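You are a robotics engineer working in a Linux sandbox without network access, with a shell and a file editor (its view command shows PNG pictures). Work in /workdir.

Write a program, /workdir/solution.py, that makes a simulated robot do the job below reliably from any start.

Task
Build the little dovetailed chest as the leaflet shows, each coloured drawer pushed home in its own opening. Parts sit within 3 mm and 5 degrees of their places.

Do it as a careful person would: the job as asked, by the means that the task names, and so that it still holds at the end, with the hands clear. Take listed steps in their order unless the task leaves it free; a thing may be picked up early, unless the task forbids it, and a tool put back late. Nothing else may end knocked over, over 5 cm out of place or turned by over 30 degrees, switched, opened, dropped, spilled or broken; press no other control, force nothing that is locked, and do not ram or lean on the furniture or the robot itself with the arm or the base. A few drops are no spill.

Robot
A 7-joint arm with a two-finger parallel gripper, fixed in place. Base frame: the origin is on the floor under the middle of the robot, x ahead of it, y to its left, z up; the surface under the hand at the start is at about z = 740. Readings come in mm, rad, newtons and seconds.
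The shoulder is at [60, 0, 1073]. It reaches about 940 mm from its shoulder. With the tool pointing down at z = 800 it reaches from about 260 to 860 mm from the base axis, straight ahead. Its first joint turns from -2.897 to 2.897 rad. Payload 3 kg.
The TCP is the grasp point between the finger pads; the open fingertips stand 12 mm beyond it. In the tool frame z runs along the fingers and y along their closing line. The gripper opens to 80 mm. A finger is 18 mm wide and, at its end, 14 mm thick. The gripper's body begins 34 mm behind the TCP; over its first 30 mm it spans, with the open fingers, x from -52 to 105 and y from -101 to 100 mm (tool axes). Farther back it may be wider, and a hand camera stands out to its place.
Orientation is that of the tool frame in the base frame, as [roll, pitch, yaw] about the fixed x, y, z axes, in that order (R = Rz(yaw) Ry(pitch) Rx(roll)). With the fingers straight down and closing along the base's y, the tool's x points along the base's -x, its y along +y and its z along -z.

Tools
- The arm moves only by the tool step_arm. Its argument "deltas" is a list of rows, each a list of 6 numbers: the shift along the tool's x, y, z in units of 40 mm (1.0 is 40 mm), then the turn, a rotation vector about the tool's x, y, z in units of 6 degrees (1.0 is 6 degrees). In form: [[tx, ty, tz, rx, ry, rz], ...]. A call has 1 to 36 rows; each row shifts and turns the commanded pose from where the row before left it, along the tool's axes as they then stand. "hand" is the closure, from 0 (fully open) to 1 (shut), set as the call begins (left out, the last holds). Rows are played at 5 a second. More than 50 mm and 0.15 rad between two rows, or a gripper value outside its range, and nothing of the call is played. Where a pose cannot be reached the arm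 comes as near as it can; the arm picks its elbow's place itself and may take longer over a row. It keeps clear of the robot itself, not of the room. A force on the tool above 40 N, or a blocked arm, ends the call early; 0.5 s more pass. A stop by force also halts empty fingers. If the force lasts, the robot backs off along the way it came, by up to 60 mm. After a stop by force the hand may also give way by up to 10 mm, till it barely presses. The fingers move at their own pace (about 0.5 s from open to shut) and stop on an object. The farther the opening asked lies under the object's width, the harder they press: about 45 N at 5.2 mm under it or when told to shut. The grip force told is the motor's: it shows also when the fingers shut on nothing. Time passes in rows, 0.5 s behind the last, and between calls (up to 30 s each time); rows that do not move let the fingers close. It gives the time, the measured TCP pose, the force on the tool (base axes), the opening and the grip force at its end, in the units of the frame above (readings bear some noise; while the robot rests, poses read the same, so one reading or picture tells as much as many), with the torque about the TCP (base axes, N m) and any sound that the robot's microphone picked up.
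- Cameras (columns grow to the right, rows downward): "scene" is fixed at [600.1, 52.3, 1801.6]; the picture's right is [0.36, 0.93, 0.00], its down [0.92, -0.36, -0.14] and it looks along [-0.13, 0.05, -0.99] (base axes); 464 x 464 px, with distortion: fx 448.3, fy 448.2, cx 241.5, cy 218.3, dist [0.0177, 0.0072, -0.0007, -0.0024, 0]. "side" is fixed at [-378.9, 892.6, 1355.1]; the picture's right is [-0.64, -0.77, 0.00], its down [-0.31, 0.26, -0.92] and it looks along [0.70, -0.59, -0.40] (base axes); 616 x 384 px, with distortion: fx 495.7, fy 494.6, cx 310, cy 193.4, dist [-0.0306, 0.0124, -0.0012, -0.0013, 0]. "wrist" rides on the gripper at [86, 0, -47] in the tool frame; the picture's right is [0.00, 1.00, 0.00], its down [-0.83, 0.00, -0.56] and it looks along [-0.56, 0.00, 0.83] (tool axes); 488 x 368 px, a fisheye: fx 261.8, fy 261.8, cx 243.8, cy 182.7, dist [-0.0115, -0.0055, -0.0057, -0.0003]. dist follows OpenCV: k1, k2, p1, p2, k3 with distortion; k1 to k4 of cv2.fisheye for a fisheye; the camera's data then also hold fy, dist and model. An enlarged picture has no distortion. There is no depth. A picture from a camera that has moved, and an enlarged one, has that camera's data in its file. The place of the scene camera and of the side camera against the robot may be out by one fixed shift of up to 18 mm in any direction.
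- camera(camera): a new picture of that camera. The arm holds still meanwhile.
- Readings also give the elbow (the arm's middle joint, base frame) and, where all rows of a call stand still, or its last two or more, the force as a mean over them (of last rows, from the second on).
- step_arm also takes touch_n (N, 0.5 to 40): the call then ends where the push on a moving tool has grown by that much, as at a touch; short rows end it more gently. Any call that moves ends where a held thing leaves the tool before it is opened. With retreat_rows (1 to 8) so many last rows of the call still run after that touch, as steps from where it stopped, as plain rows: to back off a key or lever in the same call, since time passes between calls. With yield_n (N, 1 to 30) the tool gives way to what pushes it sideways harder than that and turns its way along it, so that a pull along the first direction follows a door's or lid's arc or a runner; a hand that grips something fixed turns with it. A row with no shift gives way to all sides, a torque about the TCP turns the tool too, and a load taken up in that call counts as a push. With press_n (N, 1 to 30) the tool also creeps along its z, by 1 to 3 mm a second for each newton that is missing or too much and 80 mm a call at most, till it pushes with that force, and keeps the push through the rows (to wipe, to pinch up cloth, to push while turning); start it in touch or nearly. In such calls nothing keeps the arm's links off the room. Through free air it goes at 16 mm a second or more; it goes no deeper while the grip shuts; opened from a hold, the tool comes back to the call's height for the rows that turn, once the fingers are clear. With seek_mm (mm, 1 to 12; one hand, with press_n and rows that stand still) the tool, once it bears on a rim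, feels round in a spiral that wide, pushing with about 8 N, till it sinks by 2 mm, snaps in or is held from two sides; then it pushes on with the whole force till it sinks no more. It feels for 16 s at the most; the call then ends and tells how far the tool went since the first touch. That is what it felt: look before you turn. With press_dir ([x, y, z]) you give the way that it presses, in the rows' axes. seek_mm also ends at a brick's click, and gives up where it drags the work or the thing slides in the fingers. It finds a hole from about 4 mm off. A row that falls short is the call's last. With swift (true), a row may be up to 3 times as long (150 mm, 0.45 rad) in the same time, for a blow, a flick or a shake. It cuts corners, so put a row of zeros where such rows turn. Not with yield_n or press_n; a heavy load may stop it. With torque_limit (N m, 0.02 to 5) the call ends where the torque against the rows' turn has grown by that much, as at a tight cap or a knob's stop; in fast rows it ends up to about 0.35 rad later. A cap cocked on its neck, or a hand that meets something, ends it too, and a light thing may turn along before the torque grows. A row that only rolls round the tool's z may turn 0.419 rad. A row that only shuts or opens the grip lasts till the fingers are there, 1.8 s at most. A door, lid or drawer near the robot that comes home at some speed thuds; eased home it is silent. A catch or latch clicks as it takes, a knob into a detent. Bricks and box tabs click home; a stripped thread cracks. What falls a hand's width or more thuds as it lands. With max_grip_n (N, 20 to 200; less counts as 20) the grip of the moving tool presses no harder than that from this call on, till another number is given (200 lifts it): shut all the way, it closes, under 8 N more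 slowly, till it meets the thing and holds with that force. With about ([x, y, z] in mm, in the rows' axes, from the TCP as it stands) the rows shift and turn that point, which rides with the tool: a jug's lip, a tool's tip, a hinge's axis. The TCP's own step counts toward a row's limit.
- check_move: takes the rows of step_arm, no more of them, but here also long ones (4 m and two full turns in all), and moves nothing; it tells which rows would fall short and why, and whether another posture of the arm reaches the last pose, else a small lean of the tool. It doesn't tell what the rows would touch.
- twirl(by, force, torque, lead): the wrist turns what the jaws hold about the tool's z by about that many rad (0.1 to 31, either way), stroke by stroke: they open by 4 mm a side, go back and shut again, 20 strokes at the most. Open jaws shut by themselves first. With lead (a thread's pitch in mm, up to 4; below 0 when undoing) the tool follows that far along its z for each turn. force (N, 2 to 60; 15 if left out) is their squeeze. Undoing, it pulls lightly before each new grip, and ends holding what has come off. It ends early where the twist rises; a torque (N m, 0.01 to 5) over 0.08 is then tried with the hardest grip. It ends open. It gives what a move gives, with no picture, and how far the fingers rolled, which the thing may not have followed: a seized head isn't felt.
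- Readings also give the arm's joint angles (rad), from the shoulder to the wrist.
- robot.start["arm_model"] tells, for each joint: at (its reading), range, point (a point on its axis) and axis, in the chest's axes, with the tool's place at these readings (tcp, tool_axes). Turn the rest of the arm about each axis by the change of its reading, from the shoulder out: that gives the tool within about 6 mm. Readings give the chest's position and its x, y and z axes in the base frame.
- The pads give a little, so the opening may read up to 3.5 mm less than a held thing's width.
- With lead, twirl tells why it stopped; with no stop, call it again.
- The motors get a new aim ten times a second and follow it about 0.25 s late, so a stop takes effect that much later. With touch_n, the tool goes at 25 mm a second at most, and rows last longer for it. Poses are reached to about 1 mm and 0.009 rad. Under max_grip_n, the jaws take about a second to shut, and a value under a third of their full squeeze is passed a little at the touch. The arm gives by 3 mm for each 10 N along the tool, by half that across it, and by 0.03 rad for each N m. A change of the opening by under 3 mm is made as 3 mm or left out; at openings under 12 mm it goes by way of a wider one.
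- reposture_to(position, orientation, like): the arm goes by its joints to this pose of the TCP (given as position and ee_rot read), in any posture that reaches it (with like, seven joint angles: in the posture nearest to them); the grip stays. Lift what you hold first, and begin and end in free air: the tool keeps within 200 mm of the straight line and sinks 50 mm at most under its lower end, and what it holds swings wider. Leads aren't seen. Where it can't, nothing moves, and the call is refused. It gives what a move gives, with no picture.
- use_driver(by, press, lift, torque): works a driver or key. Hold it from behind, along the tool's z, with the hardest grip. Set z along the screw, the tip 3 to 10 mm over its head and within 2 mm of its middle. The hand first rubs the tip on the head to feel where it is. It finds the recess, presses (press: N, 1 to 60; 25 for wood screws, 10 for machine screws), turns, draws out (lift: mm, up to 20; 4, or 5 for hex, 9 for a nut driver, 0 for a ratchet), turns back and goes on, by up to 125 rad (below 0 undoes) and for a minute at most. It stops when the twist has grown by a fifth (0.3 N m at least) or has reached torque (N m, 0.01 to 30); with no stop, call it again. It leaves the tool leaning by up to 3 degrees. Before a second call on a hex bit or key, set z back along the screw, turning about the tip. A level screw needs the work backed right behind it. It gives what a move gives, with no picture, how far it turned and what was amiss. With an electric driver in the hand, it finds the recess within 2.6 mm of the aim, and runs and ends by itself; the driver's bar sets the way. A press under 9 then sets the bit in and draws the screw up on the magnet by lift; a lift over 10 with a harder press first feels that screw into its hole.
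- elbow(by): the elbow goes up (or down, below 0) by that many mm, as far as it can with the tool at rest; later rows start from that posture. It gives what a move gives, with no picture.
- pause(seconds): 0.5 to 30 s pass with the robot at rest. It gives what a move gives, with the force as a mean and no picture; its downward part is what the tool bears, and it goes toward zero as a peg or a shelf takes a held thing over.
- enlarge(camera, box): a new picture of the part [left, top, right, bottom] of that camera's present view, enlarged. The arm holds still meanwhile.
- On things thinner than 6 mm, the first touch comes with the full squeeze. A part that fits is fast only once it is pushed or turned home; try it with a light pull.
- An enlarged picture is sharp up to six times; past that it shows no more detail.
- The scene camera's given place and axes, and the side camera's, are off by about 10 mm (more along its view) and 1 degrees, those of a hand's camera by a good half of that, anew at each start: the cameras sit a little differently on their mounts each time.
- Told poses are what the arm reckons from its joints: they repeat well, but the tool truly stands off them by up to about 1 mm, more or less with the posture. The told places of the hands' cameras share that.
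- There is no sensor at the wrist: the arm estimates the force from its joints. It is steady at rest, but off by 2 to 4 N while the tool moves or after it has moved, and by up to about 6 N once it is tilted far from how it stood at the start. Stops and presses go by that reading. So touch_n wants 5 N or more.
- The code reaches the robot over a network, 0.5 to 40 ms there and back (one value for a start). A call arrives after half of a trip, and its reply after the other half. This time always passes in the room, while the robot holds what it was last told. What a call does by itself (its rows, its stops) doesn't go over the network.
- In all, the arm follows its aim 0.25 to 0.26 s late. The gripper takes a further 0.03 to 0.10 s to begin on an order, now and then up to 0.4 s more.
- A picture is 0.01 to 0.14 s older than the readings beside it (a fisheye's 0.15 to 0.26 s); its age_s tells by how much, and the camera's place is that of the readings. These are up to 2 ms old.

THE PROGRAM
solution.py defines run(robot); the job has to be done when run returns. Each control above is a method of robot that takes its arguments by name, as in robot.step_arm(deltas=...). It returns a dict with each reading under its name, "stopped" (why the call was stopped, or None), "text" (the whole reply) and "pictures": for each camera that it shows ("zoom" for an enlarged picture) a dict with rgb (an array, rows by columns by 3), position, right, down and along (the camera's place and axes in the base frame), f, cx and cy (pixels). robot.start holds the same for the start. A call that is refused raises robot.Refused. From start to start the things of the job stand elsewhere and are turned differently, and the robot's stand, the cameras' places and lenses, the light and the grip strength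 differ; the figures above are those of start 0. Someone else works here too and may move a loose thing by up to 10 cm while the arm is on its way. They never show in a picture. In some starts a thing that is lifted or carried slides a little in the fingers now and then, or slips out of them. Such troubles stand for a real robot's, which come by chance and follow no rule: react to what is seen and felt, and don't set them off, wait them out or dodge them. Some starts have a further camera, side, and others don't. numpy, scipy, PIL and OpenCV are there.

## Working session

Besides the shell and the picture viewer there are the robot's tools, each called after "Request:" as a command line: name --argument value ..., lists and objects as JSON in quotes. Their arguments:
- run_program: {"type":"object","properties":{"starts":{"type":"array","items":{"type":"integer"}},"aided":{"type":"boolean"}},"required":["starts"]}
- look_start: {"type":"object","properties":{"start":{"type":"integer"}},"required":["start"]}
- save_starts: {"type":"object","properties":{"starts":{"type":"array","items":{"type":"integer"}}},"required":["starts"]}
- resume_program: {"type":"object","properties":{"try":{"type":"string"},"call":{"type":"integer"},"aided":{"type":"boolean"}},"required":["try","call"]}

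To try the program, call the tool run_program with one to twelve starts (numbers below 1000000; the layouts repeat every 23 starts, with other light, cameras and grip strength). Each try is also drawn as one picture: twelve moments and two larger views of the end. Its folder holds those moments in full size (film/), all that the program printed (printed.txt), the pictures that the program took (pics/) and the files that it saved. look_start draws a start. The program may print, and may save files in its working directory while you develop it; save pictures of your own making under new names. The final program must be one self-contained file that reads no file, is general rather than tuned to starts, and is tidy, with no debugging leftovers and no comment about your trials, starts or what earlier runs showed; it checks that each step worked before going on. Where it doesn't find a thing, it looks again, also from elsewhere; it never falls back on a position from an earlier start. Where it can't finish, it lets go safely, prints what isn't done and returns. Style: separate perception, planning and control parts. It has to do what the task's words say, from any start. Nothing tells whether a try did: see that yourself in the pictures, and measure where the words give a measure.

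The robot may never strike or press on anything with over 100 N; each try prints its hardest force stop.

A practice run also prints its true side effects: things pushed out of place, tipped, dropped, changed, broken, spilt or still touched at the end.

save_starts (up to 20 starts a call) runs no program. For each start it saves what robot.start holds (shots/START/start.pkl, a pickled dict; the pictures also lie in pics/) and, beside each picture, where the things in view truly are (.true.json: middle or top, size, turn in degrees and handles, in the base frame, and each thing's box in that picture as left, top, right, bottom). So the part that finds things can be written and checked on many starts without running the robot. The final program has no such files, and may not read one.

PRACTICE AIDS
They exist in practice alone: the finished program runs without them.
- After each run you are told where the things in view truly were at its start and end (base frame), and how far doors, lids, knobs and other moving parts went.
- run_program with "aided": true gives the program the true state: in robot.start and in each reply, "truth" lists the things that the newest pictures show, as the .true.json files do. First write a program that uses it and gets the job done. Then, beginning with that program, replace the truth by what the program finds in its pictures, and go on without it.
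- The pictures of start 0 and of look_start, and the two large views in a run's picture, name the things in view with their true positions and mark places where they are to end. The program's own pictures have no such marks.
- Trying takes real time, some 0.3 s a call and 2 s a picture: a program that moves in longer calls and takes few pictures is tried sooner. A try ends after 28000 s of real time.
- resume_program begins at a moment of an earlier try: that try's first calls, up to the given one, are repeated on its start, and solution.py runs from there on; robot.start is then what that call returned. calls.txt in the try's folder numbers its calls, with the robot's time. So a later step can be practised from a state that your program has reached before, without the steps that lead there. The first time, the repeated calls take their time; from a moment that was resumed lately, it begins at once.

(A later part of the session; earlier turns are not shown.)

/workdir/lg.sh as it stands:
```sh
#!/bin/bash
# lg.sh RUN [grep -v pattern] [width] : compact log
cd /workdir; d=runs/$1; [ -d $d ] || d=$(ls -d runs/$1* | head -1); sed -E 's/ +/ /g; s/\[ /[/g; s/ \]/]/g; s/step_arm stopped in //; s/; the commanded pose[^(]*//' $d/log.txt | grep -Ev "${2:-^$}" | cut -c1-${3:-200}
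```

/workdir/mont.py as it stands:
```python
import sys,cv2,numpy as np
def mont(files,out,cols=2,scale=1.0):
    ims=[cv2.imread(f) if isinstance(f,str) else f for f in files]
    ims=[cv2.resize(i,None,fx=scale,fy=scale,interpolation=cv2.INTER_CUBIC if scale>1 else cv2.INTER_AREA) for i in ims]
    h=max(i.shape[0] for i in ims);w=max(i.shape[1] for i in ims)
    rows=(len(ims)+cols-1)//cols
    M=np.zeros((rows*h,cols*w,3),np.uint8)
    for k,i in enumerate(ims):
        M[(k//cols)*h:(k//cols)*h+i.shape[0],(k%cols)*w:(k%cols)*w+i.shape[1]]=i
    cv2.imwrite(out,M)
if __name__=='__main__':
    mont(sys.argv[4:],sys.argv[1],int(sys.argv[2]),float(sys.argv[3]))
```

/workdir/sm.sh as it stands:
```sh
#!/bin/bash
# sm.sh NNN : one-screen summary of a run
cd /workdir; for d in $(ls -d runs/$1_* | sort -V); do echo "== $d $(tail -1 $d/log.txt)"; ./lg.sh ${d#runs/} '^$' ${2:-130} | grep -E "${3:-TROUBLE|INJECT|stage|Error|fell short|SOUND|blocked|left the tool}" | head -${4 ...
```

Request:
run_program --starts '[1,5,6,10,11,12,14]'

```text
start 1: the program ran to its end; ended at 720 s after 530 calls; force stops 0; side effects: none; picture: runs/027_start1/film.png
truly, at the start (base frame, mm): chest base middle [524.0, 181.0, 753.0], turned -25.0 degrees; chest side middle [608.0, 521.0, 803.0], turned 84.0 degrees; chest side middle [601.0, 457.0, 803.0], turned -96.0 degrees; chest back panel middle [511.0, 482.0, 791.0], turned -96.0 degrees; chest divider middle [412.0, 371.0, 772.0], turned -96.0 degrees; chest shelf middle [424.0, 579.0, 771.0], turned -40.0 degrees; chest top middle [562.0, 363.0, 768.0], turned -6.0 degrees; red brad drawer middle [635.0, -110.0, 769.0], turned -101.0 degrees; yellow brad drawer middle [391.0, 13.0, 769.0], turned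 -173.0 degrees; blue brad drawer middle [393.0, -103.0, 769.0], turned -45.0 degrees; green brad drawer middle [630.0, 3.0, 769.0], turned 50.0 degrees; drawer board middle [505.0, -51.0, 745.0], turned -89.0 degrees; carcase board middle [509.0, 437.0, 751.0], turned -96.0 degrees
truly, at the end (base frame, mm): chest base middle [525.0, 208.0, 753.0], turned -10.0 degrees; chest side middle [460.0, 219.0, 806.0], turned 170.0 degrees; chest side middle [591.0, 196.0, 806.0], turned -10.0 degrees; chest back panel middle [532.0, 247.0, 806.0], turned 170.0 degrees; chest divider middle [524.0, 203.0, 782.0], turned 170.0 degrees; chest shelf middle [524.0, 204.0, 824.0], turned 170.0 degrees; chest top middle [526.0, 208.0, 864.0], turned 170.0 degrees; red brad drawer middle [492.0, 202.0, 784.0], turned -10.0 degrees; yellow brad drawer middle [553.0, 191.0, 784.0], turned -10.0 degrees; blue brad drawer middle [492.0, 202.0, 827.0], turned -10.0 degrees; green brad drawer middle [553.0, 191.0, 827.0], turned -10.0 degrees; drawer board middle [505.0, -51.0, 745.0], turned -89.0 degrees; chest leaflet middle [869.0, 197.0, 873.0], turned -93.0 degrees; carcase board middle [509.0, 437.0, 751.0], turned -96.0 degrees

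start 5: the program ran to its end; ended at 767 s after 488 calls; force stops 0; side effects: none; picture: runs/027_start5/film.png
truly, at the start (base frame, mm): chest base middle [417.0, 553.0, 753.0], turned -48.0 degrees; chest side middle [216.0, 840.0, 803.0], turned 118.0 degrees; chest side middle [246.0, 783.0, 803.0], turned -62.0 degrees; chest back panel middle [158.0, 753.0, 791.0], turned -62.0 degrees; chest divider middle [138.0, 606.0, 772.0], turned -62.0 degrees; chest shelf middle [81.0, 711.0, 772.0], turned -62.0 degrees; chest top middle [266.0, 683.0, 768.0], turned 28.0 degrees; red brad drawer middle [623.0, 345.0, 769.0], turned -164.0 degrees; yellow brad drawer middle [381.0, 282.0, 766.0], turned -153.0 degrees; blue brad drawer middle [515.0, 167.0, 767.0], turned -69.0 degrees; green brad drawer middle [510.0, 442.0, 769.0], turned -18.0 degrees; carcase board middle [181.0, 714.0, 751.0], turned -62.0 degrees
truly, at the end (base frame, mm): chest base middle [293.0, 457.0, 753.0], turned 162.0 degrees; chest side middle [356.0, 436.0, 806.0], turned -18.0 degrees; chest side middle [230.0, 477.0, 806.0], turned 162.0 degrees; chest back panel middle [280.0, 419.0, 806.0], turned -18.0 degrees; chest divider middle [295.0, 461.0, 782.0], turned -18.0 degrees; chest shelf middle [294.0, 461.0, 824.0], turned -18.0 degrees; chest top middle [293.0, 457.0, 864.0], turned 162.0 degrees; red brad drawer middle [327.0, 458.0, 784.0], turned 162.0 degrees; yellow brad drawer middle [267.0, 477.0, 784.0], turned 162.0 degrees; blue brad drawer middle [326.0, 458.0, 827.0], turned 162.0 degrees; green brad drawer middle [266.0, 478.0, 827.0], turned 162.0 degrees; carcase board middle [182.0, 714.0, 751.0], turned -62.0 degrees; chest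 leaflet middle [572.0, 768.0, 873.0], turned -43.0 degrees; drawer board middle [532.0, 344.0, 745.0], turned -45.0 degrees

start 6: the program ran to its end; ended at 829 s after 534 calls; force stops 0; side effects: none; picture: runs/027_start6/film.png
truly, at the start (base frame, mm): chest base middle [650.0, 104.0, 753.0], turned -12.0 degrees; chest side middle [620.0, 536.0, 803.0], turned 95.0 degrees; chest side middle [625.0, 473.0, 803.0], turned -85.0 degrees; chest back panel middle [533.0, 480.0, 791.0], turned -85.0 degrees; chest divider middle [455.0, 353.0, 772.0], turned -85.0 degrees; chest shelf middle [421.0, 491.0, 772.0], turned -94.0 degrees; chest top middle [655.0, 365.0, 768.0], turned -72.0 degrees; red brad drawer middle [659.0, -177.0, 769.0], turned -141.0 degrees; yellow brad drawer middle [398.0, -85.0, 769.0], turned 154.0 degrees; blue brad drawer middle [436.0, -206.0, 769.0], turned -92.0 degrees; green brad drawer middle [590.0, -46.0, 769.0], turned -137.0 degrees; drawer board middle [522.0, -122.0, 745.0], turned -82.0 degrees; chest leaflet middle [860.0, 81.0, 873.0], turned -92.0 degrees
truly, at the end (base frame, mm): chest base middle [562.0, 163.0, 753.0], turned 47.0 degrees; chest side middle [517.0, 115.0, 806.0], turned -133.0 degrees; chest side middle [607.0, 212.0, 806.0], turned 47.0 degrees; chest back panel middle [533.0, 190.0, 806.0], turned -133.0 degrees; chest divider middle [566.0, 160.0, 782.0], turned -133.0 degrees; chest shelf middle [565.0, 160.0, 824.0], turned -133.0 degrees; chest top middle [562.0, 163.0, 863.0], turned -133.0 degrees; red brad drawer middle [549.0, 132.0, 784.0], turned 47.0 degrees; yellow brad drawer middle [592.0, 178.0, 784.0], turned 47.0 degrees; blue brad drawer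 middle [549.0, 132.0, 827.0], turned -133.0 degrees; green brad drawer middle [592.0, 179.0, 827.0], turned 47.0 degrees; chest leaflet middle [860.0, 81.0, 873.0], turned -92.0 degrees; drawer board middle [522.0, -122.0, 745.0], turned -82.0 degrees; carcase board middle [538.0, 435.0, 751.0], turned -85.0 degrees

start 10: the program ran to its end; ended at 759 s after 501 calls; force stops 0; side effects: none; picture: runs/027_start10/film.png
truly, at the start (base frame, mm): chest base middle [590.0, -219.0, 753.0], turned -27.0 degrees; chest side middle [866.0, 52.0, 803.0], turned 40.0 degrees; chest side middle [817.0, 11.0, 803.0], turned -140.0 degrees; chest back panel middle [769.0, 90.0, 791.0], turned -140.0 degrees; chest divider middle [620.0, 79.0, 772.0], turned -140.0 degrees; chest shelf middle [748.0, 219.0, 772.0], turned 24.0 degrees; chest top middle [746.0, -93.0, 768.0], turned 119.0 degrees; red brad drawer middle [367.0, -451.0, 769.0], turned 172.0 degrees; yellow brad drawer middle [264.0, -193.0, 766.0], turned 126.0 degrees; blue brad drawer middle [210.0, -360.0, 766.0], turned 14.0 degrees; green brad drawer middle [428.0, -330.0, 769.0], turned -135.0 degrees
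truly, at the end (base frame, mm): chest base middle [561.0, -160.0, 753.0], turned 3.0 degrees; chest side middle [495.0, -164.0, 806.0], turned -177.0 degrees; chest side middle [627.0, -157.0, 806.0], turned 3.0 degrees; chest back panel middle [558.0, -121.0, 806.0], turned -177.0 degrees; chest divider middle [561.0, -166.0, 782.0], turned -177.0 degrees; chest shelf middle [561.0, -165.0, 824.0], turned 3.0 degrees; chest top middle [561.0, -160.0, 863.0], turned 3.0 degrees; red brad drawer middle [529.0, -173.0, 784.0], turned 3.0 degrees; yellow brad drawer middle [593.0, -170.0, 784.0], turned 3.0 degrees; blue brad drawer middle [530.0, -173.0, 827.0], turned 3.0 degrees; green brad drawer middle [594.0, -170.0, 827.0], turned 3.0 degrees; chest leaflet middle [796.0, -342.0, 873.0], turned -138.0 degrees; drawer board middle [344.0, -320.0, 745.0], turned -135.0 degrees; carcase board middle [736.0, 60.0, 751.0], turned -140.0 degrees

start 11: the program ran to its end; ended at 756 s after 552 calls; force stops 0; side effects: none; picture: runs/027_start11/film.png
truly, at the start (base frame, mm): chest base middle [371.0, 499.0, 753.0], turned -119.0 degrees; chest side middle [167.0, 830.0, 803.0], turned 127.0 degrees; chest side middle [206.0, 779.0, 803.0], turned -53.0 degrees; chest back panel middle [123.0, 736.0, 791.0], turned -53.0 degrees; chest divider middle [125.0, 587.0, 772.0], turned -53.0 degrees; chest shelf middle [22.0, 721.0, 772.0], turned -100.0 degrees; chest top middle [289.0, 719.0, 768.0], turned 52.0 degrees; red brad drawer middle [609.0, 320.0, 769.0], turned -45.0 degrees; yellow brad drawer middle [429.0, 285.0, 769.0], turned -132.0 degrees; blue brad drawer middle [555.0, 209.0, 769.0], turned 146.0 degrees; green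 brad drawer middle [560.0, 419.0, 769.0], turned -109.0 degrees; drawer board middle [525.0, 311.0, 745.0], turned -45.0 degrees
truly, at the end (base frame, mm): chest base middle [336.0, 529.0, 753.0], turned 92.0 degrees; chest side middle [338.0, 464.0, 806.0], turned -88.0 degrees; chest side middle [333.0, 596.0, 806.0], turned 92.0 degrees; chest back panel middle [296.0, 529.0, 806.0], turned -88.0 degrees; chest divider middle [341.0, 530.0, 782.0], turned -88.0 degrees; chest shelf middle [340.0, 531.0, 824.0], turned -88.0 degrees; chest top middle [336.0, 530.0, 863.0], turned 92.0 degrees; red brad drawer middle [348.0, 499.0, 784.0], turned 92.0 degrees; yellow brad drawer middle [346.0, 561.0, 784.0], turned 92.0 degrees; blue brad drawer middle [348.0, 499.0, 827.0], turned 92.0 degrees; green brad drawer middle [560.0, 419.0, 769.0], turned -109.0 degrees; drawer board middle [525.0, 311.0, 745.0], turned -45.0 degrees; chest leaflet middle [517.0, 819.0, 873.0], turned -44.0 degrees; carcase board middle [152.0, 701.0, 751.0], turned -53.0 degrees
<run_path>.Trouble: the blue is not in its place

start 12: the program ran to its end; ended at 722 s after 500 calls; force stops 0; side effects: none; picture: runs/027_start12/film.png
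truly, at the start (base frame, mm): chest base middle [422.0, 607.0, 753.0], turned -96.0 degrees; chest side middle [171.0, 849.0, 803.0], turned 138.0 degrees; chest side middle [219.0, 806.0, 803.0], turned -42.0 degrees; chest back panel middle [147.0, 748.0, 791.0], turned -42.0 degrees; chest divider middle [178.0, 602.0, 772.0], turned -42.0 degrees; chest shelf middle [67.0, 661.0, 772.0], turned -45.0 degrees; chest top middle [272.0, 719.0, 768.0], turned 48.0 degrees; red brad drawer middle [667.0, 374.0, 769.0], turned -10.0 degrees; yellow brad drawer middle [477.0, 308.0, 769.0], turned 163.0 degrees; blue brad drawer middle [612.0, 257.0, 769.0], turned -69.0 degrees; green brad drawer middle [569.0, 516.0, 767.0], turned 31.0 degrees; drawer board middle [546.0, 355.0, 745.0], turned -33.0 degrees
truly, at the end (base frame, mm): chest base middle [450.0, 635.0, 753.0], turned -36.0 degrees; chest side middle [396.0, 674.0, 806.0], turned 144.0 degrees; chest side middle [503.0, 597.0, 806.0], turned -36.0 degrees; chest back panel middle [472.0, 668.0, 806.0], turned 144.0 degrees; chest divider middle [447.0, 631.0, 782.0], turned 144.0 degrees; chest shelf middle [446.0, 632.0, 824.0], turned 144.0 degrees; chest top middle [449.0, 636.0, 863.0], turned -36.0 degrees; red brad drawer middle [417.0, 645.0, 784.0], turned -36.0 degrees; yellow brad drawer middle [468.0, 608.0, 784.0], turned -36.0 degrees; blue brad drawer middle [416.0, 645.0, 827.0], turned -36.0 degrees; green brad drawer middle [468.0, 607.0, 827.0], turned -36.0 degrees; chest leaflet middle [566.0, 830.0, 873.0], turned -44.0 degrees; drawer board middle [546.0, 355.0, 745.0], turned -33.0 degrees; carcase board middle [182.0, 719.0, 751.0], turned -42.0 degrees

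start 14: the program ran to its end; ended at 1310 s after 668 calls; force stops 3, the hardest at 66 N; side effects: none; picture: runs/027_start14/film.png
truly, at the start (base frame, mm): chest base middle [568.0, 257.0, 753.0], turned 17.0 degrees; chest side middle [588.0, 605.0, 803.0], turned 72.0 degrees; chest side middle [568.0, 544.0, 803.0], turned -108.0 degrees; chest back panel middle [486.0, 587.0, 791.0], turned -108.0 degrees; chest divider middle [364.0, 501.0, 772.0], turned -108.0 degrees; chest shelf middle [409.0, 682.0, 772.0], turned -44.0 degrees; chest top middle [509.0, 460.0, 768.0], turned -18.0 degrees; red brad drawer middle [527.0, -26.0, 769.0], turned -86.0 degrees; yellow brad drawer middle [364.0, 108.0, 769.0], turned 163.0 degrees; blue brad drawer middle [318.0, -52.0, 767.0], turned 167.0 degrees; green brad drawer middle [552.0, 93.0, 769.0], turned -74.0 degrees; carcase board middle [473.0, 544.0, 751.0], turned -108.0 degrees; chest leaflet middle [804.0, 323.0, 873.0], turned -87.0 degrees; drawer board middle [458.0, 21.0, 745.0], turned -86.0 degrees
truly, at the end (base frame, mm): chest base middle [569.0, 255.0, 753.0], turned -118.0 degrees; chest side middle [600.0, 314.0, 806.0], turned 62.0 degrees; chest side middle [538.0, 196.0, 806.0], turned -117.0 degrees; chest back panel middle [604.0, 237.0, 806.0], turned 63.0 degrees; chest divider middle [565.0, 257.0, 782.0], turned 62.0 degrees; chest shelf middle [565.0, 257.0, 824.0], turned 63.0 degrees; chest top middle [569.0, 255.0, 863.0], turned 63.0 degrees; red brad drawer middle [573.0, 288.0, 784.0], turned -118.0 degrees; yellow brad drawer middle [544.0, 232.0, 784.0], turned -117.0 degrees; blue brad drawer middle [451.0, 161.0, 758.0], turned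 -90.0 degrees; green brad drawer middle [552.0, 93.0, 769.0], turned -74.0 degrees; drawer board middle [458.0, 21.0, 745.0], turned -86.0 degrees; chest leaflet middle [804.0, 323.0, 873.0], turned -87.0 degrees; carcase board middle [473.0, 544.0, 751.0], turned -108.0 degrees
<run_path>.Trouble: the blue cannot be gripped
```

```bash
cd /workdir && ./sm.sh 027 150; ./lg.sh 027_start11 'paint|calib|find' 150 | awk '/grasp blue/{f=1} f' | head -40
```

```text
== runs/027_start1 [530 720s] cpu 144.23
[171 260s] stage divider 6 [0. 0. 8.] 0.27 [494.61 9.71 771.6 0. 0. 19.76]
[253 369s] TROUBLE the shelf is not in its place
[265 381s] TROUBLE the shelf is not in its place
[360 501s] stage yellow 56 [0. 0. 8.] 0.47 [495.94 9.64 769. 0. 0. 110.3]
[497 682s] TROUBLE the green is not in its place
[509 696s] TROUBLE the green is not in its place
== runs/027_start5 [488 767s] cpu 174.00
[276 428s] stage red 56 [0. -23. 11.] 11.95 [345.68 588.67 758. 0. 0. 101.96]
[339 525s] stage yellow 56 [0. -23. 11.] 18.24 [345.36 588.62 758. 0. 0. 102.07]
== runs/027_start6 [534 829s] cpu 191.16
[302 432s] stage yellow 56 [0. -23. 11.] 18.11 [476.76 47.07 758. 0. 0. 16.89]
[363 539s] STOPPED row 3: the held thing left the tool(1.50 -1.00 0.50)
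[363 539s] TROUBLE the part has slipped out of the fingers
[381 600s] stage blue 56 [0. -22. -6.] 0.10 [656.91 77.54 758. 26.84 -177.99 -0.]
[397 624s] stage blue 56 [0. 7. -6.] 30.32 [536.91 -102.46 799. -89.59 10.09 -10.09]
[416 666s] stage blue 56 [0. -22. 6.] 60.00 [596.91 -162.46 769. 0. 0. 47.15]
== runs/027_start10 [501 759s] cpu 146.81
[321 489s] stage yellow 56 [0. 0. 8.] 19.58 [568.74 -300.39 758. 0. 0. -27.26]
[322 492s] fell short True (91.37 69.92) [-1.78 0.28 1.14 2.54 -0.5 1.06 -3.12]
[324 498s] fell short True (402.25 148.87) [-0.7 -0.19 0.02 2.1 0. 1.22 -0.79]
[326 500s] fell short True (402.19 149.04) [-0.7 -0.19 0.02 2.1 0. 1.22 -0.79]
[328 501s] TROUBLE the arm finds no way
[340 522s] stage yellow 4 [-26. 9. 11.] 31.19 [568.97 -300.53 758. 0. 0. -27.35]
== runs/027_start11 [552 756s] cpu 159.81
[339 501s] stage yellow 56 [0. 0. 8.] 0.21 [506.11 533.38 758. 0. 0. 61.37]
[432 634s] TROUBLE the blue is not in its place
[444 648s] TROUBLE the blue is not in its place
[456 660s] TROUBLE the blue is not in its place
[468 672s] TROUBLE the blue is not in its place
[480 684s] TROUBLE the blue is not in its place
[492 696s] TROUBLE the blue is not in its place
[504 708s] TROUBLE the blue is not in its place
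[516 720s] TROUBLE the blue is not in its place
[528 732s] TROUBLE the blue is not in its place
[540 744s] TROUBLE the blue is not in its place
[552 756s] TROUBLE the blue is not in its place
== runs/027_start12 [500 722s] cpu 159.34
[244 385s] TROUBLE the shelf is not in its place
[256 397s] TROUBLE the shelf is not in its place
== runs/027_start14 [668 1310s] cpu 338.84
[322 481s] stage yellow 56 [0. -23. 11.] 11.73 [418.25 333.89 758. 0. 0. -87.67]
[329 494s] STOPPED row 3: the held thing left the tool(-1.50 0.80 -1.10)
[329 494s] TROUBLE the part has slipped out of the fingers
[347 553s] stage yellow 56 [0. 0. 8.] 0.31 [418.19 333.92 758. 0. 0. -87.68]
[370 595s] fell short True (51.82 30.32) [0.09 0.42 0.6 2.45 -1.45 0.41 1.94]
[372 601s] fell short True (349.51 118.03) [0.73 -0.19 0.05 2.1 0.01 1.23 -0.79]
[374 604s] fell short True (349.52 118.53) [0.73 -0.19 0.05 2.1 0.01 1.23 -0.79]
[376 607s] TROUBLE the arm finds no way
[433 703s] stage blue 4 [-26. 9. 11.] 36.64 [417.74 332.29 758. 0. 0. -87.05]
[441 719s] STOPPED row 4: the held thing left the tool(-2.30 -0.80 1.30)
[441 719s] TROUBLE the part has slipped out of the fingers
[459 772s] stage blue 56 [0. -22. -6.] 44.99 [387.83 332.58 788. -87.3 -25.77 25.77]
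[477 806s] stage blue 4 [26. 9. 11.] 60.00 [417.83 332.58 758. 0. 0. 152.9]
[485 824s] TROUBLE stopped in row 18: the force on the tool passed its limit at 44 N (the readings are from after the stop)
[393 584s] grasp blue 0.60 [0. -23. 11.] 24.00
[396 594s] hover blue 0.80 (0.61 0.27)
[399 597s] grip blue 56.00 [-0.5 -1. 3.3]
[403 602s] watch 0.72 0.80 [335.29 529.34 753.32 92.01] [-0.67 0.01 0.16 0.22 -0.17 -0.3]
[408 608s] watch 0.77 0.80 [335.05 529.25 753.16 91.84] [-0.68 0.04 0.18 0.2 -0.17 -0.4]
[410 611s] line up 2 0.74
[411 614s] probe (0 0) 0.60 [0.22 8.69 0.33 0.28 8.63 0.23] [-2.54 -1.12 2.2]
[413 614s] watch 0.79 0.85 [335.15 529.44 753.13 91.62] [-0.58 -0.02 -0.07 0.18 0.18 -0.24]
[413 614s] entered [5.82 6.07]
[413 614s] slide 46.05 [1.2 -2.5 2.2]
[416 618s] watch 0.83 0.83 [335.49 529.3 753.16 91.96] [-0.9 0.04 0.55 0.27 0.72 -0.23]
[416 618s] slide 10.48 [-0.9 -1.6 3.4]
[419 620s] watch 0.82 0.84 [335.58 529.38 753.23 92.05] [-0.84 0.05 0.48 0.26 0.75 -0.19]
[419 620s] slide -1.17 [-0.9 -2.9 4.2]
[423 622s] watch 0.83 0 [335.71 529.44 753.31 92.02] 
[423 622s] inspect blue [0.57 -29.3 -0.02 0.94 0.12 -0.03]
[423 622s] gone? blue 0.77 377.42
[426 630s] pushed [0. -2. 4.1] [-1.02 -0.19 1. 0.05 -0.01 0.08]
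[432 634s] watch 0.76 0 [335.61 529.58 753.32 92.12] 
[432 634s] inspect blue [0.26 0.64 0.01 -0.49 0.07 0.1]
[432 634s] gone? blue 0.25 220.61
[432 634s] TROUBLE the blue is not in its place
[432 634s] checkpoint 10
[440 645s] check chest 0.80 [335.4 529.36 753.19 -0.14 0.07 91.98]
[440 645s] gone? top 0.90 1009.93
[440 645s] gone? yellow 0.81 175.40
[440 645s] gone? red 0.69 169.79
[440 645s] gone? blue 0.65 238.00
[440 645s] gone? right side 0.81 372.59
[440 645s] gone? left side 0.78 376.32
[440 645s] gone? shelf 0.88 314.97
[440 645s] gone? divider 0.92 81.68
[440 645s] gone? back 0.38 3.11
[444 648s] watch 0.83 0 [335.21 529.36 753. 92.05] 
[444 648s] inspect blue [0.77 0.71 0.07 -0.21 -0.14 0.18]
[444 648s] gone? blue 0.25 216.21
[444 648s] TROUBLE the blue is not in its place
[444 648s] checkpoint 10
[452 657s] check chest 0.81 [335.28 529.35 753.17 -0.08 0.02 91.91]
[452 657s] gone? top 0.90 1009.44
```

```bash
cd /workdir && ./lg.sh 027_start14 'paint|calib|find|gone|watch|line up|probe|slide|entered|checkpoint' 140 | awk '/^\[322 /{f=1} f' | head -90
```

```text
[322 481s] locate yellow (0.88) inf [363.96 107.43 768.93 -0.35 -0.35 163.01]
[322 481s] stage yellow 56 [0. -23. 11.] 11.73 [418.25 333.89 758. 0. 0. -87.67]
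[325 489s] hover yellow 0.76 (0.36 0.35)
[328 493s] grip yellow 56.20 [0.2 0. 1.]
[329 494s] STOPPED row 3: the held thing left the tool(-1.50 0.80 -1.10)
[329 494s] TROUBLE the part has slipped out of the fingers
[337 508s] check chest 0.80 [568.74 254.96 753.41 0.01 -0. -117.68]
[343 527s] candidates yellow ((0.84 0.83) (0.46 0.39) (0.84 0.81) (0.06 0.05))
[345 550s] locate yellow (0.90) inf [364.88 109.04 769.05 0.5 -0.27 163.13]
[347 553s] locate yellow (0.88) inf [364.58 108.95 768.92 0.45 -0.01 163.28]
[347 553s] stage yellow 56 [0. 0. 8.] 0.31 [418.19 333.92 758. 0. 0. -87.68]
[350 561s] hover yellow 0.73 (0.38 0.27)
[353 565s] grip yellow 56.20 [-1.3 -0.5 -1.]
[356 571s] set down 0.76 [-0.01 -0.15 -0.45 0.03 -0.18 0.06]
[359 576s] landed [0.6 -0.2 3.7] [-0.36 -0.04 -0.53 -0.06 0.05 -0.31]
[363 582s] locate yellow (0.79) inf [418.22 333.8 757.92 0.27 -0.18 -87.45]
[363 582s] grasp yellow 0.00 [0. -23. 11.] 18.00
[366 590s] hover yellow 0.82 (0.48 0.28)
[369 593s] grip yellow 56.20 [-0.6 -0.3 0.2]
[370 595s] fell short True (51.82 30.32) [0.09 0.42 0.6 2.45 -1.45 0.41 1.94]
[372 601s] fell short True (349.51 118.03) [0.73 -0.19 0.05 2.1 0.01 1.23 -0.79]
[374 604s] fell short True (349.52 118.53) [0.73 -0.19 0.05 2.1 0.01 1.23 -0.79]
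[380 616s] set down 0.76 [-0.01 -0.07 0.02 -0.27 0.43 -0.21]
[383 620s] landed [-1.4 -1.3 3.6] [-0.4 0.05 -0.54 -0.13 0.12 0.12]
[389 629s] check chest 0.80 [568.48 254.91 753.38 0.02 0.01 -117.64]
[391 633s] locate yellow (0.83) inf [388.87 333.96 757.76 0.03 0.15 -87.87]
[391 633s] grasp yellow 0.00 [0. -23. 11.] 18.00
[394 638s] hover yellow 0.81 (0.18 0.18)
[397 642s] grip yellow 56.20 [-0.4 -1. 1.]
[418 662s] inspect yellow [0.14 -51.95 -0.47 1.49 0.15 0.]
[422 678s] pushed [-2.6 1.4 2.1] [-0.01 -0.2 0.23 0.21 -0. -0.13]
[429 690s] inspect yellow [0.1 0.38 0.02 -0.05 0.02 -0.56]
[431 696s] locate blue (0.83) inf [318.44 -51.64 767.68 -20.49 -4.22 166.56]
[433 703s] locate blue (0.83 0.81) inf [318.61 -51.71 767.2 -20.61 -4.09 166.57]
[433 703s] stage blue 4 [-26. 9. 11.] 36.64 [417.74 332.29 758. 0. 0. -87.05]
[436 713s] hover blue 0.69 (0.14 0.13)
[439 716s] grip blue 4.00 [-1.5 -1.1 2.5]
[441 719s] STOPPED row 4: the held thing left the tool(-2.30 -0.80 1.30)
[441 719s] TROUBLE the part has slipped out of the fingers
[449 730s] check chest 0.80 [569.16 255.13 753.5 -0.03 -0.01 -117.1]
[455 743s] candidates blue ((0.71 0.69) (0.43 0.40) (0.72 0.70) (0.00 0.00))
[457 768s] locate blue (0.82) inf [357.89 -51.4 769.09 177.83 27.2 -0.2]
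[459 772s] locate blue (0.82) inf [358.04 -51.41 769.02 177.92 27.26 -0.07]
[459 772s] stage blue 56 [0. -22. -6.] 44.99 [387.83 332.58 788. -87.3 -25.77 25.77]
[462 778s] hover blue 0.81 (0.18 0.14)
[465 781s] grip blue 56.20 [-0.2 1.8 -0.1]
[468 788s] set down 0.92 [0.15 -0.03 -0.23 -0.27 -0.07 0.36]
[471 792s] landed [-6.3 -1.1 8.] [-0.49 -0.36 -0.07 0.07 -0.21 0.1]
[475 800s] locate blue (0.79) inf [387.32 333.32 787.79 -87.34 -25.73 25.56]
[477 806s] locate blue (0.76 0.59) inf [387.73 333.29 788.19 -87.33 -25.8 25.61]
[477 806s] stage blue 4 [26. 9. 11.] 60.00 [417.83 332.58 758. 0. 0. 152.9]
[480 815s] hover blue 0.59 (0.16 0.11)
[483 818s] grip blue 0.00 [0.2 1. 1.2]
[485 824s] STOPPED row 18: the force on the tool passed its limit at 44 N (the readings are from after the stop)(-1.70 0.20 -1.40)
[485 824s] TROUBLE stopped in row 18: the force on the tool passed its limit at 44 N (the readings are from after the stop)
[488 827s] STOPPED row 2: the force on the tool passed its limit at 66 N (the readings are from after the stop)(-2.20 0.40 3.50)
[488 827s] TROUBLE stopped in row 2: the force on the tool passed its limit at 66 N (the readings are from after the stop)
[491 831s] STOPPED row 2: the force on the tool passed its limit at 63 N (the readings are from after the stop)(-1.50 0.10 -0.10)
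[491 831s] TROUBLE stopped in row 2: the force on the tool passed its limit at 63 N (the readings are from after the stop)
[495 836s] set down 0.39 [11.76 0.02 16.12 -0.2 4.04 0.14]
[498 840s] landed [-1.5 -0.1 -0.8] [0.6 0.02 1.06 0.08 -0.23 -0.1]
[506 862s] check chest 0.81 [568.95 254.95 753.43 -0.01 0.05 -117.48]
[508 865s] locate blue (0.03) inf [396.12 329.53 758.75 0.4 -28.16 140.44]
[508 865s] TROUBLE the blue is not where it was
[516 875s] check chest 0.81 [568.9 254.9 753.45 -0. 0.03 -117.56]
[522 889s] candidates blue ((0.76 0.67) (0.26 0.24) (0.59 0.54) (0.06 0.05))
[524 922s] locate blue (0.80) inf [427.76 259.98 758.13 -44.35 174.35 -0.12]
[526 928s] locate blue (0.78) inf [427.77 260.39 758.05 44.09 -174.47 -0.12]
[526 928s] stage blue 56 [0. 7. 0.] 0.09 [418.19 333.56 758. 172.84 50.28 0.]
[529 937s] hover blue 0.80 (0.19 0.13)
[532 941s] grip blue 56.20 [-3.2 -1.1 -0.4]
[535 950s] set down 0.78 [-0.61 -0.05 -0.43 0.1 0.11 -0.05]
[538 954s] landed [-5.1 -2.7 10.1] [0.02 -0.79 -0.29 0.06 -0.1 -0.2]
[542 958s] locate blue (0.85) inf [418.88 333.82 757.96 -172.7 -50.04 -0.03]
[542 958s] stage blue 56 [0. -22. -6.] 44.82 [388.19 333.56 788. -87.37 -25.41 25.41]
[545 964s] hover blue 0.88 (0.21 0.19)
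[548 968s] grip blue 56.20 [-1.5 0.7 0.1]
[551 974s] set down 0.92 [-0.08 -0.05 -0.61 -0.26 0.17 0.2]
[554 978s] landed [-4.2 -1.8 5.4] [-0.49 -0.54 -0.07 -0.15 -0.21 -0.07]
[558 986s] locate blue (0.78) inf [387.54 334.25 787.65 -87.43 -25.51 25.16]
[560 992s] locate blue (0.74 0.73) inf [388.09 334.27 788.15 -87.33 -25.53 25.28]
[560 992s] stage blue 4 [26. 9. 11.] 60.00 [418.19 333.56 758. 0. 0. 152.44]
[563 1001s] hover blue 0.69 (0.08 0.12)
[566 1004s] grip blue 4.00 [-0.2 1.4 0.7]
[568 1009s] STOPPED row 16: the held thing left the tool(-2.10 2.00 -0.10)
[568 1009s] TROUBLE the part has slipped out of the fingers
[577 1030s] check chest 0.81 [568.83 254.93 753.5 -0.07 0.02 -117.52]
[583 1044s] candidates blue ((0.71 0.63) (0.24 0.23) (0.53 0.47) (0.10 0.09))
[585 1072s] locate blue (0.66) inf [450.09 161.02 757.76 -126.98 127.55 -0.19]
[591 1086s] candidates green ((0.71 0.71) (0.47 0.44) (0.75 0.72) (0.05 0.05))
```

```bash
cd /workdir && ./lg.sh 027_start14 'paint|calib|find|gone|watch|line up|probe|slide|entered|checkpoint|check chest' 140 | awk '/^\[585 /{f=1} f' | head -24; ls runs/027_start14 | grep -E '^o(48|49|58|59)'; python3 mont.py v/a.png 4 0.4 runs/027_start14/o480* runs/027_start14/o495* runs/027_start14/o563* runs/027_start14/o585_loc* 
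```

```text
[585 1072s] locate blue (0.66) inf [450.09 161.02 757.76 -126.98 127.55 -0.19]
[591 1086s] candidates green ((0.71 0.71) (0.47 0.44) (0.75 0.72) (0.05 0.05))
[593 1104s] locate green (0.85) inf [551.41 93.06 768.99 -107.68 -143.77 -0.31]
[595 1108s] locate blue (0.73) inf [450.92 161.15 758.05 -127.04 127.51 -0.1]
[595 1108s] TROUBLE the blue cannot be gripped
[609 1132s] candidates blue ((0.65 0.63) (0.25 0.25) (0.53 0.50) (0.03 0.02))
[611 1150s] locate blue (0.66) inf [449.92 161. 757.79 127.03 -127.42 0.34]
[613 1152s] locate blue (0.79) inf [450.35 161.24 757.89 -126.96 127.5 -0.26]
[613 1152s] TROUBLE the blue cannot be gripped
[628 1183s] candidates blue ((0.66 0.60) (0.24 0.24) (0.50 0.46) (0.03 0.03))
[630 1203s] locate blue (0.85) inf [450.53 161.53 758.01 -127.03 127.4 0.07]
[632 1209s] locate blue (0.85) inf [450.8 161.84 757.92 -127.07 127.25 0.78]
[632 1209s] TROUBLE the blue cannot be gripped
[646 1235s] candidates blue ((0.60 0.55) (0.28 0.25) (0.46 0.41) (0.03 0.02))
[648 1255s] locate blue (0.85) inf [450.85 161.76 758.15 -126.98 127.38 0.02]
[650 1260s] locate blue (0.83) inf [450.91 161.66 758.15 -127.19 127.34 0.46]
[650 1260s] TROUBLE the blue cannot be gripped
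[664 1284s] candidates blue ((0.61 0.57) (0.25 0.24) (0.48 0.41) (0.03 0.02))
[666 1304s] locate blue (0.85) inf [450.18 161.77 757.42 -126.94 127.21 -0.44]
[668 1310s] locate blue (0.84) inf [451. 161.83 757.96 -126.92 127.1 0.85]
[668 1310s] TROUBLE the blue cannot be gripped
[668 1310s] Traceback (most recent call last):
 File "solution.py", line 2861, in run
 SCRIPT(b) if SCRIPT else b.build()
o480_hover_blue.jpg
o495_setdown.jpg
o583_seek.jpg
o585_locate_blue.jpg
o591_seek.jpg
o593_locate_green.jpg
o595_locate_blue.jpg
```

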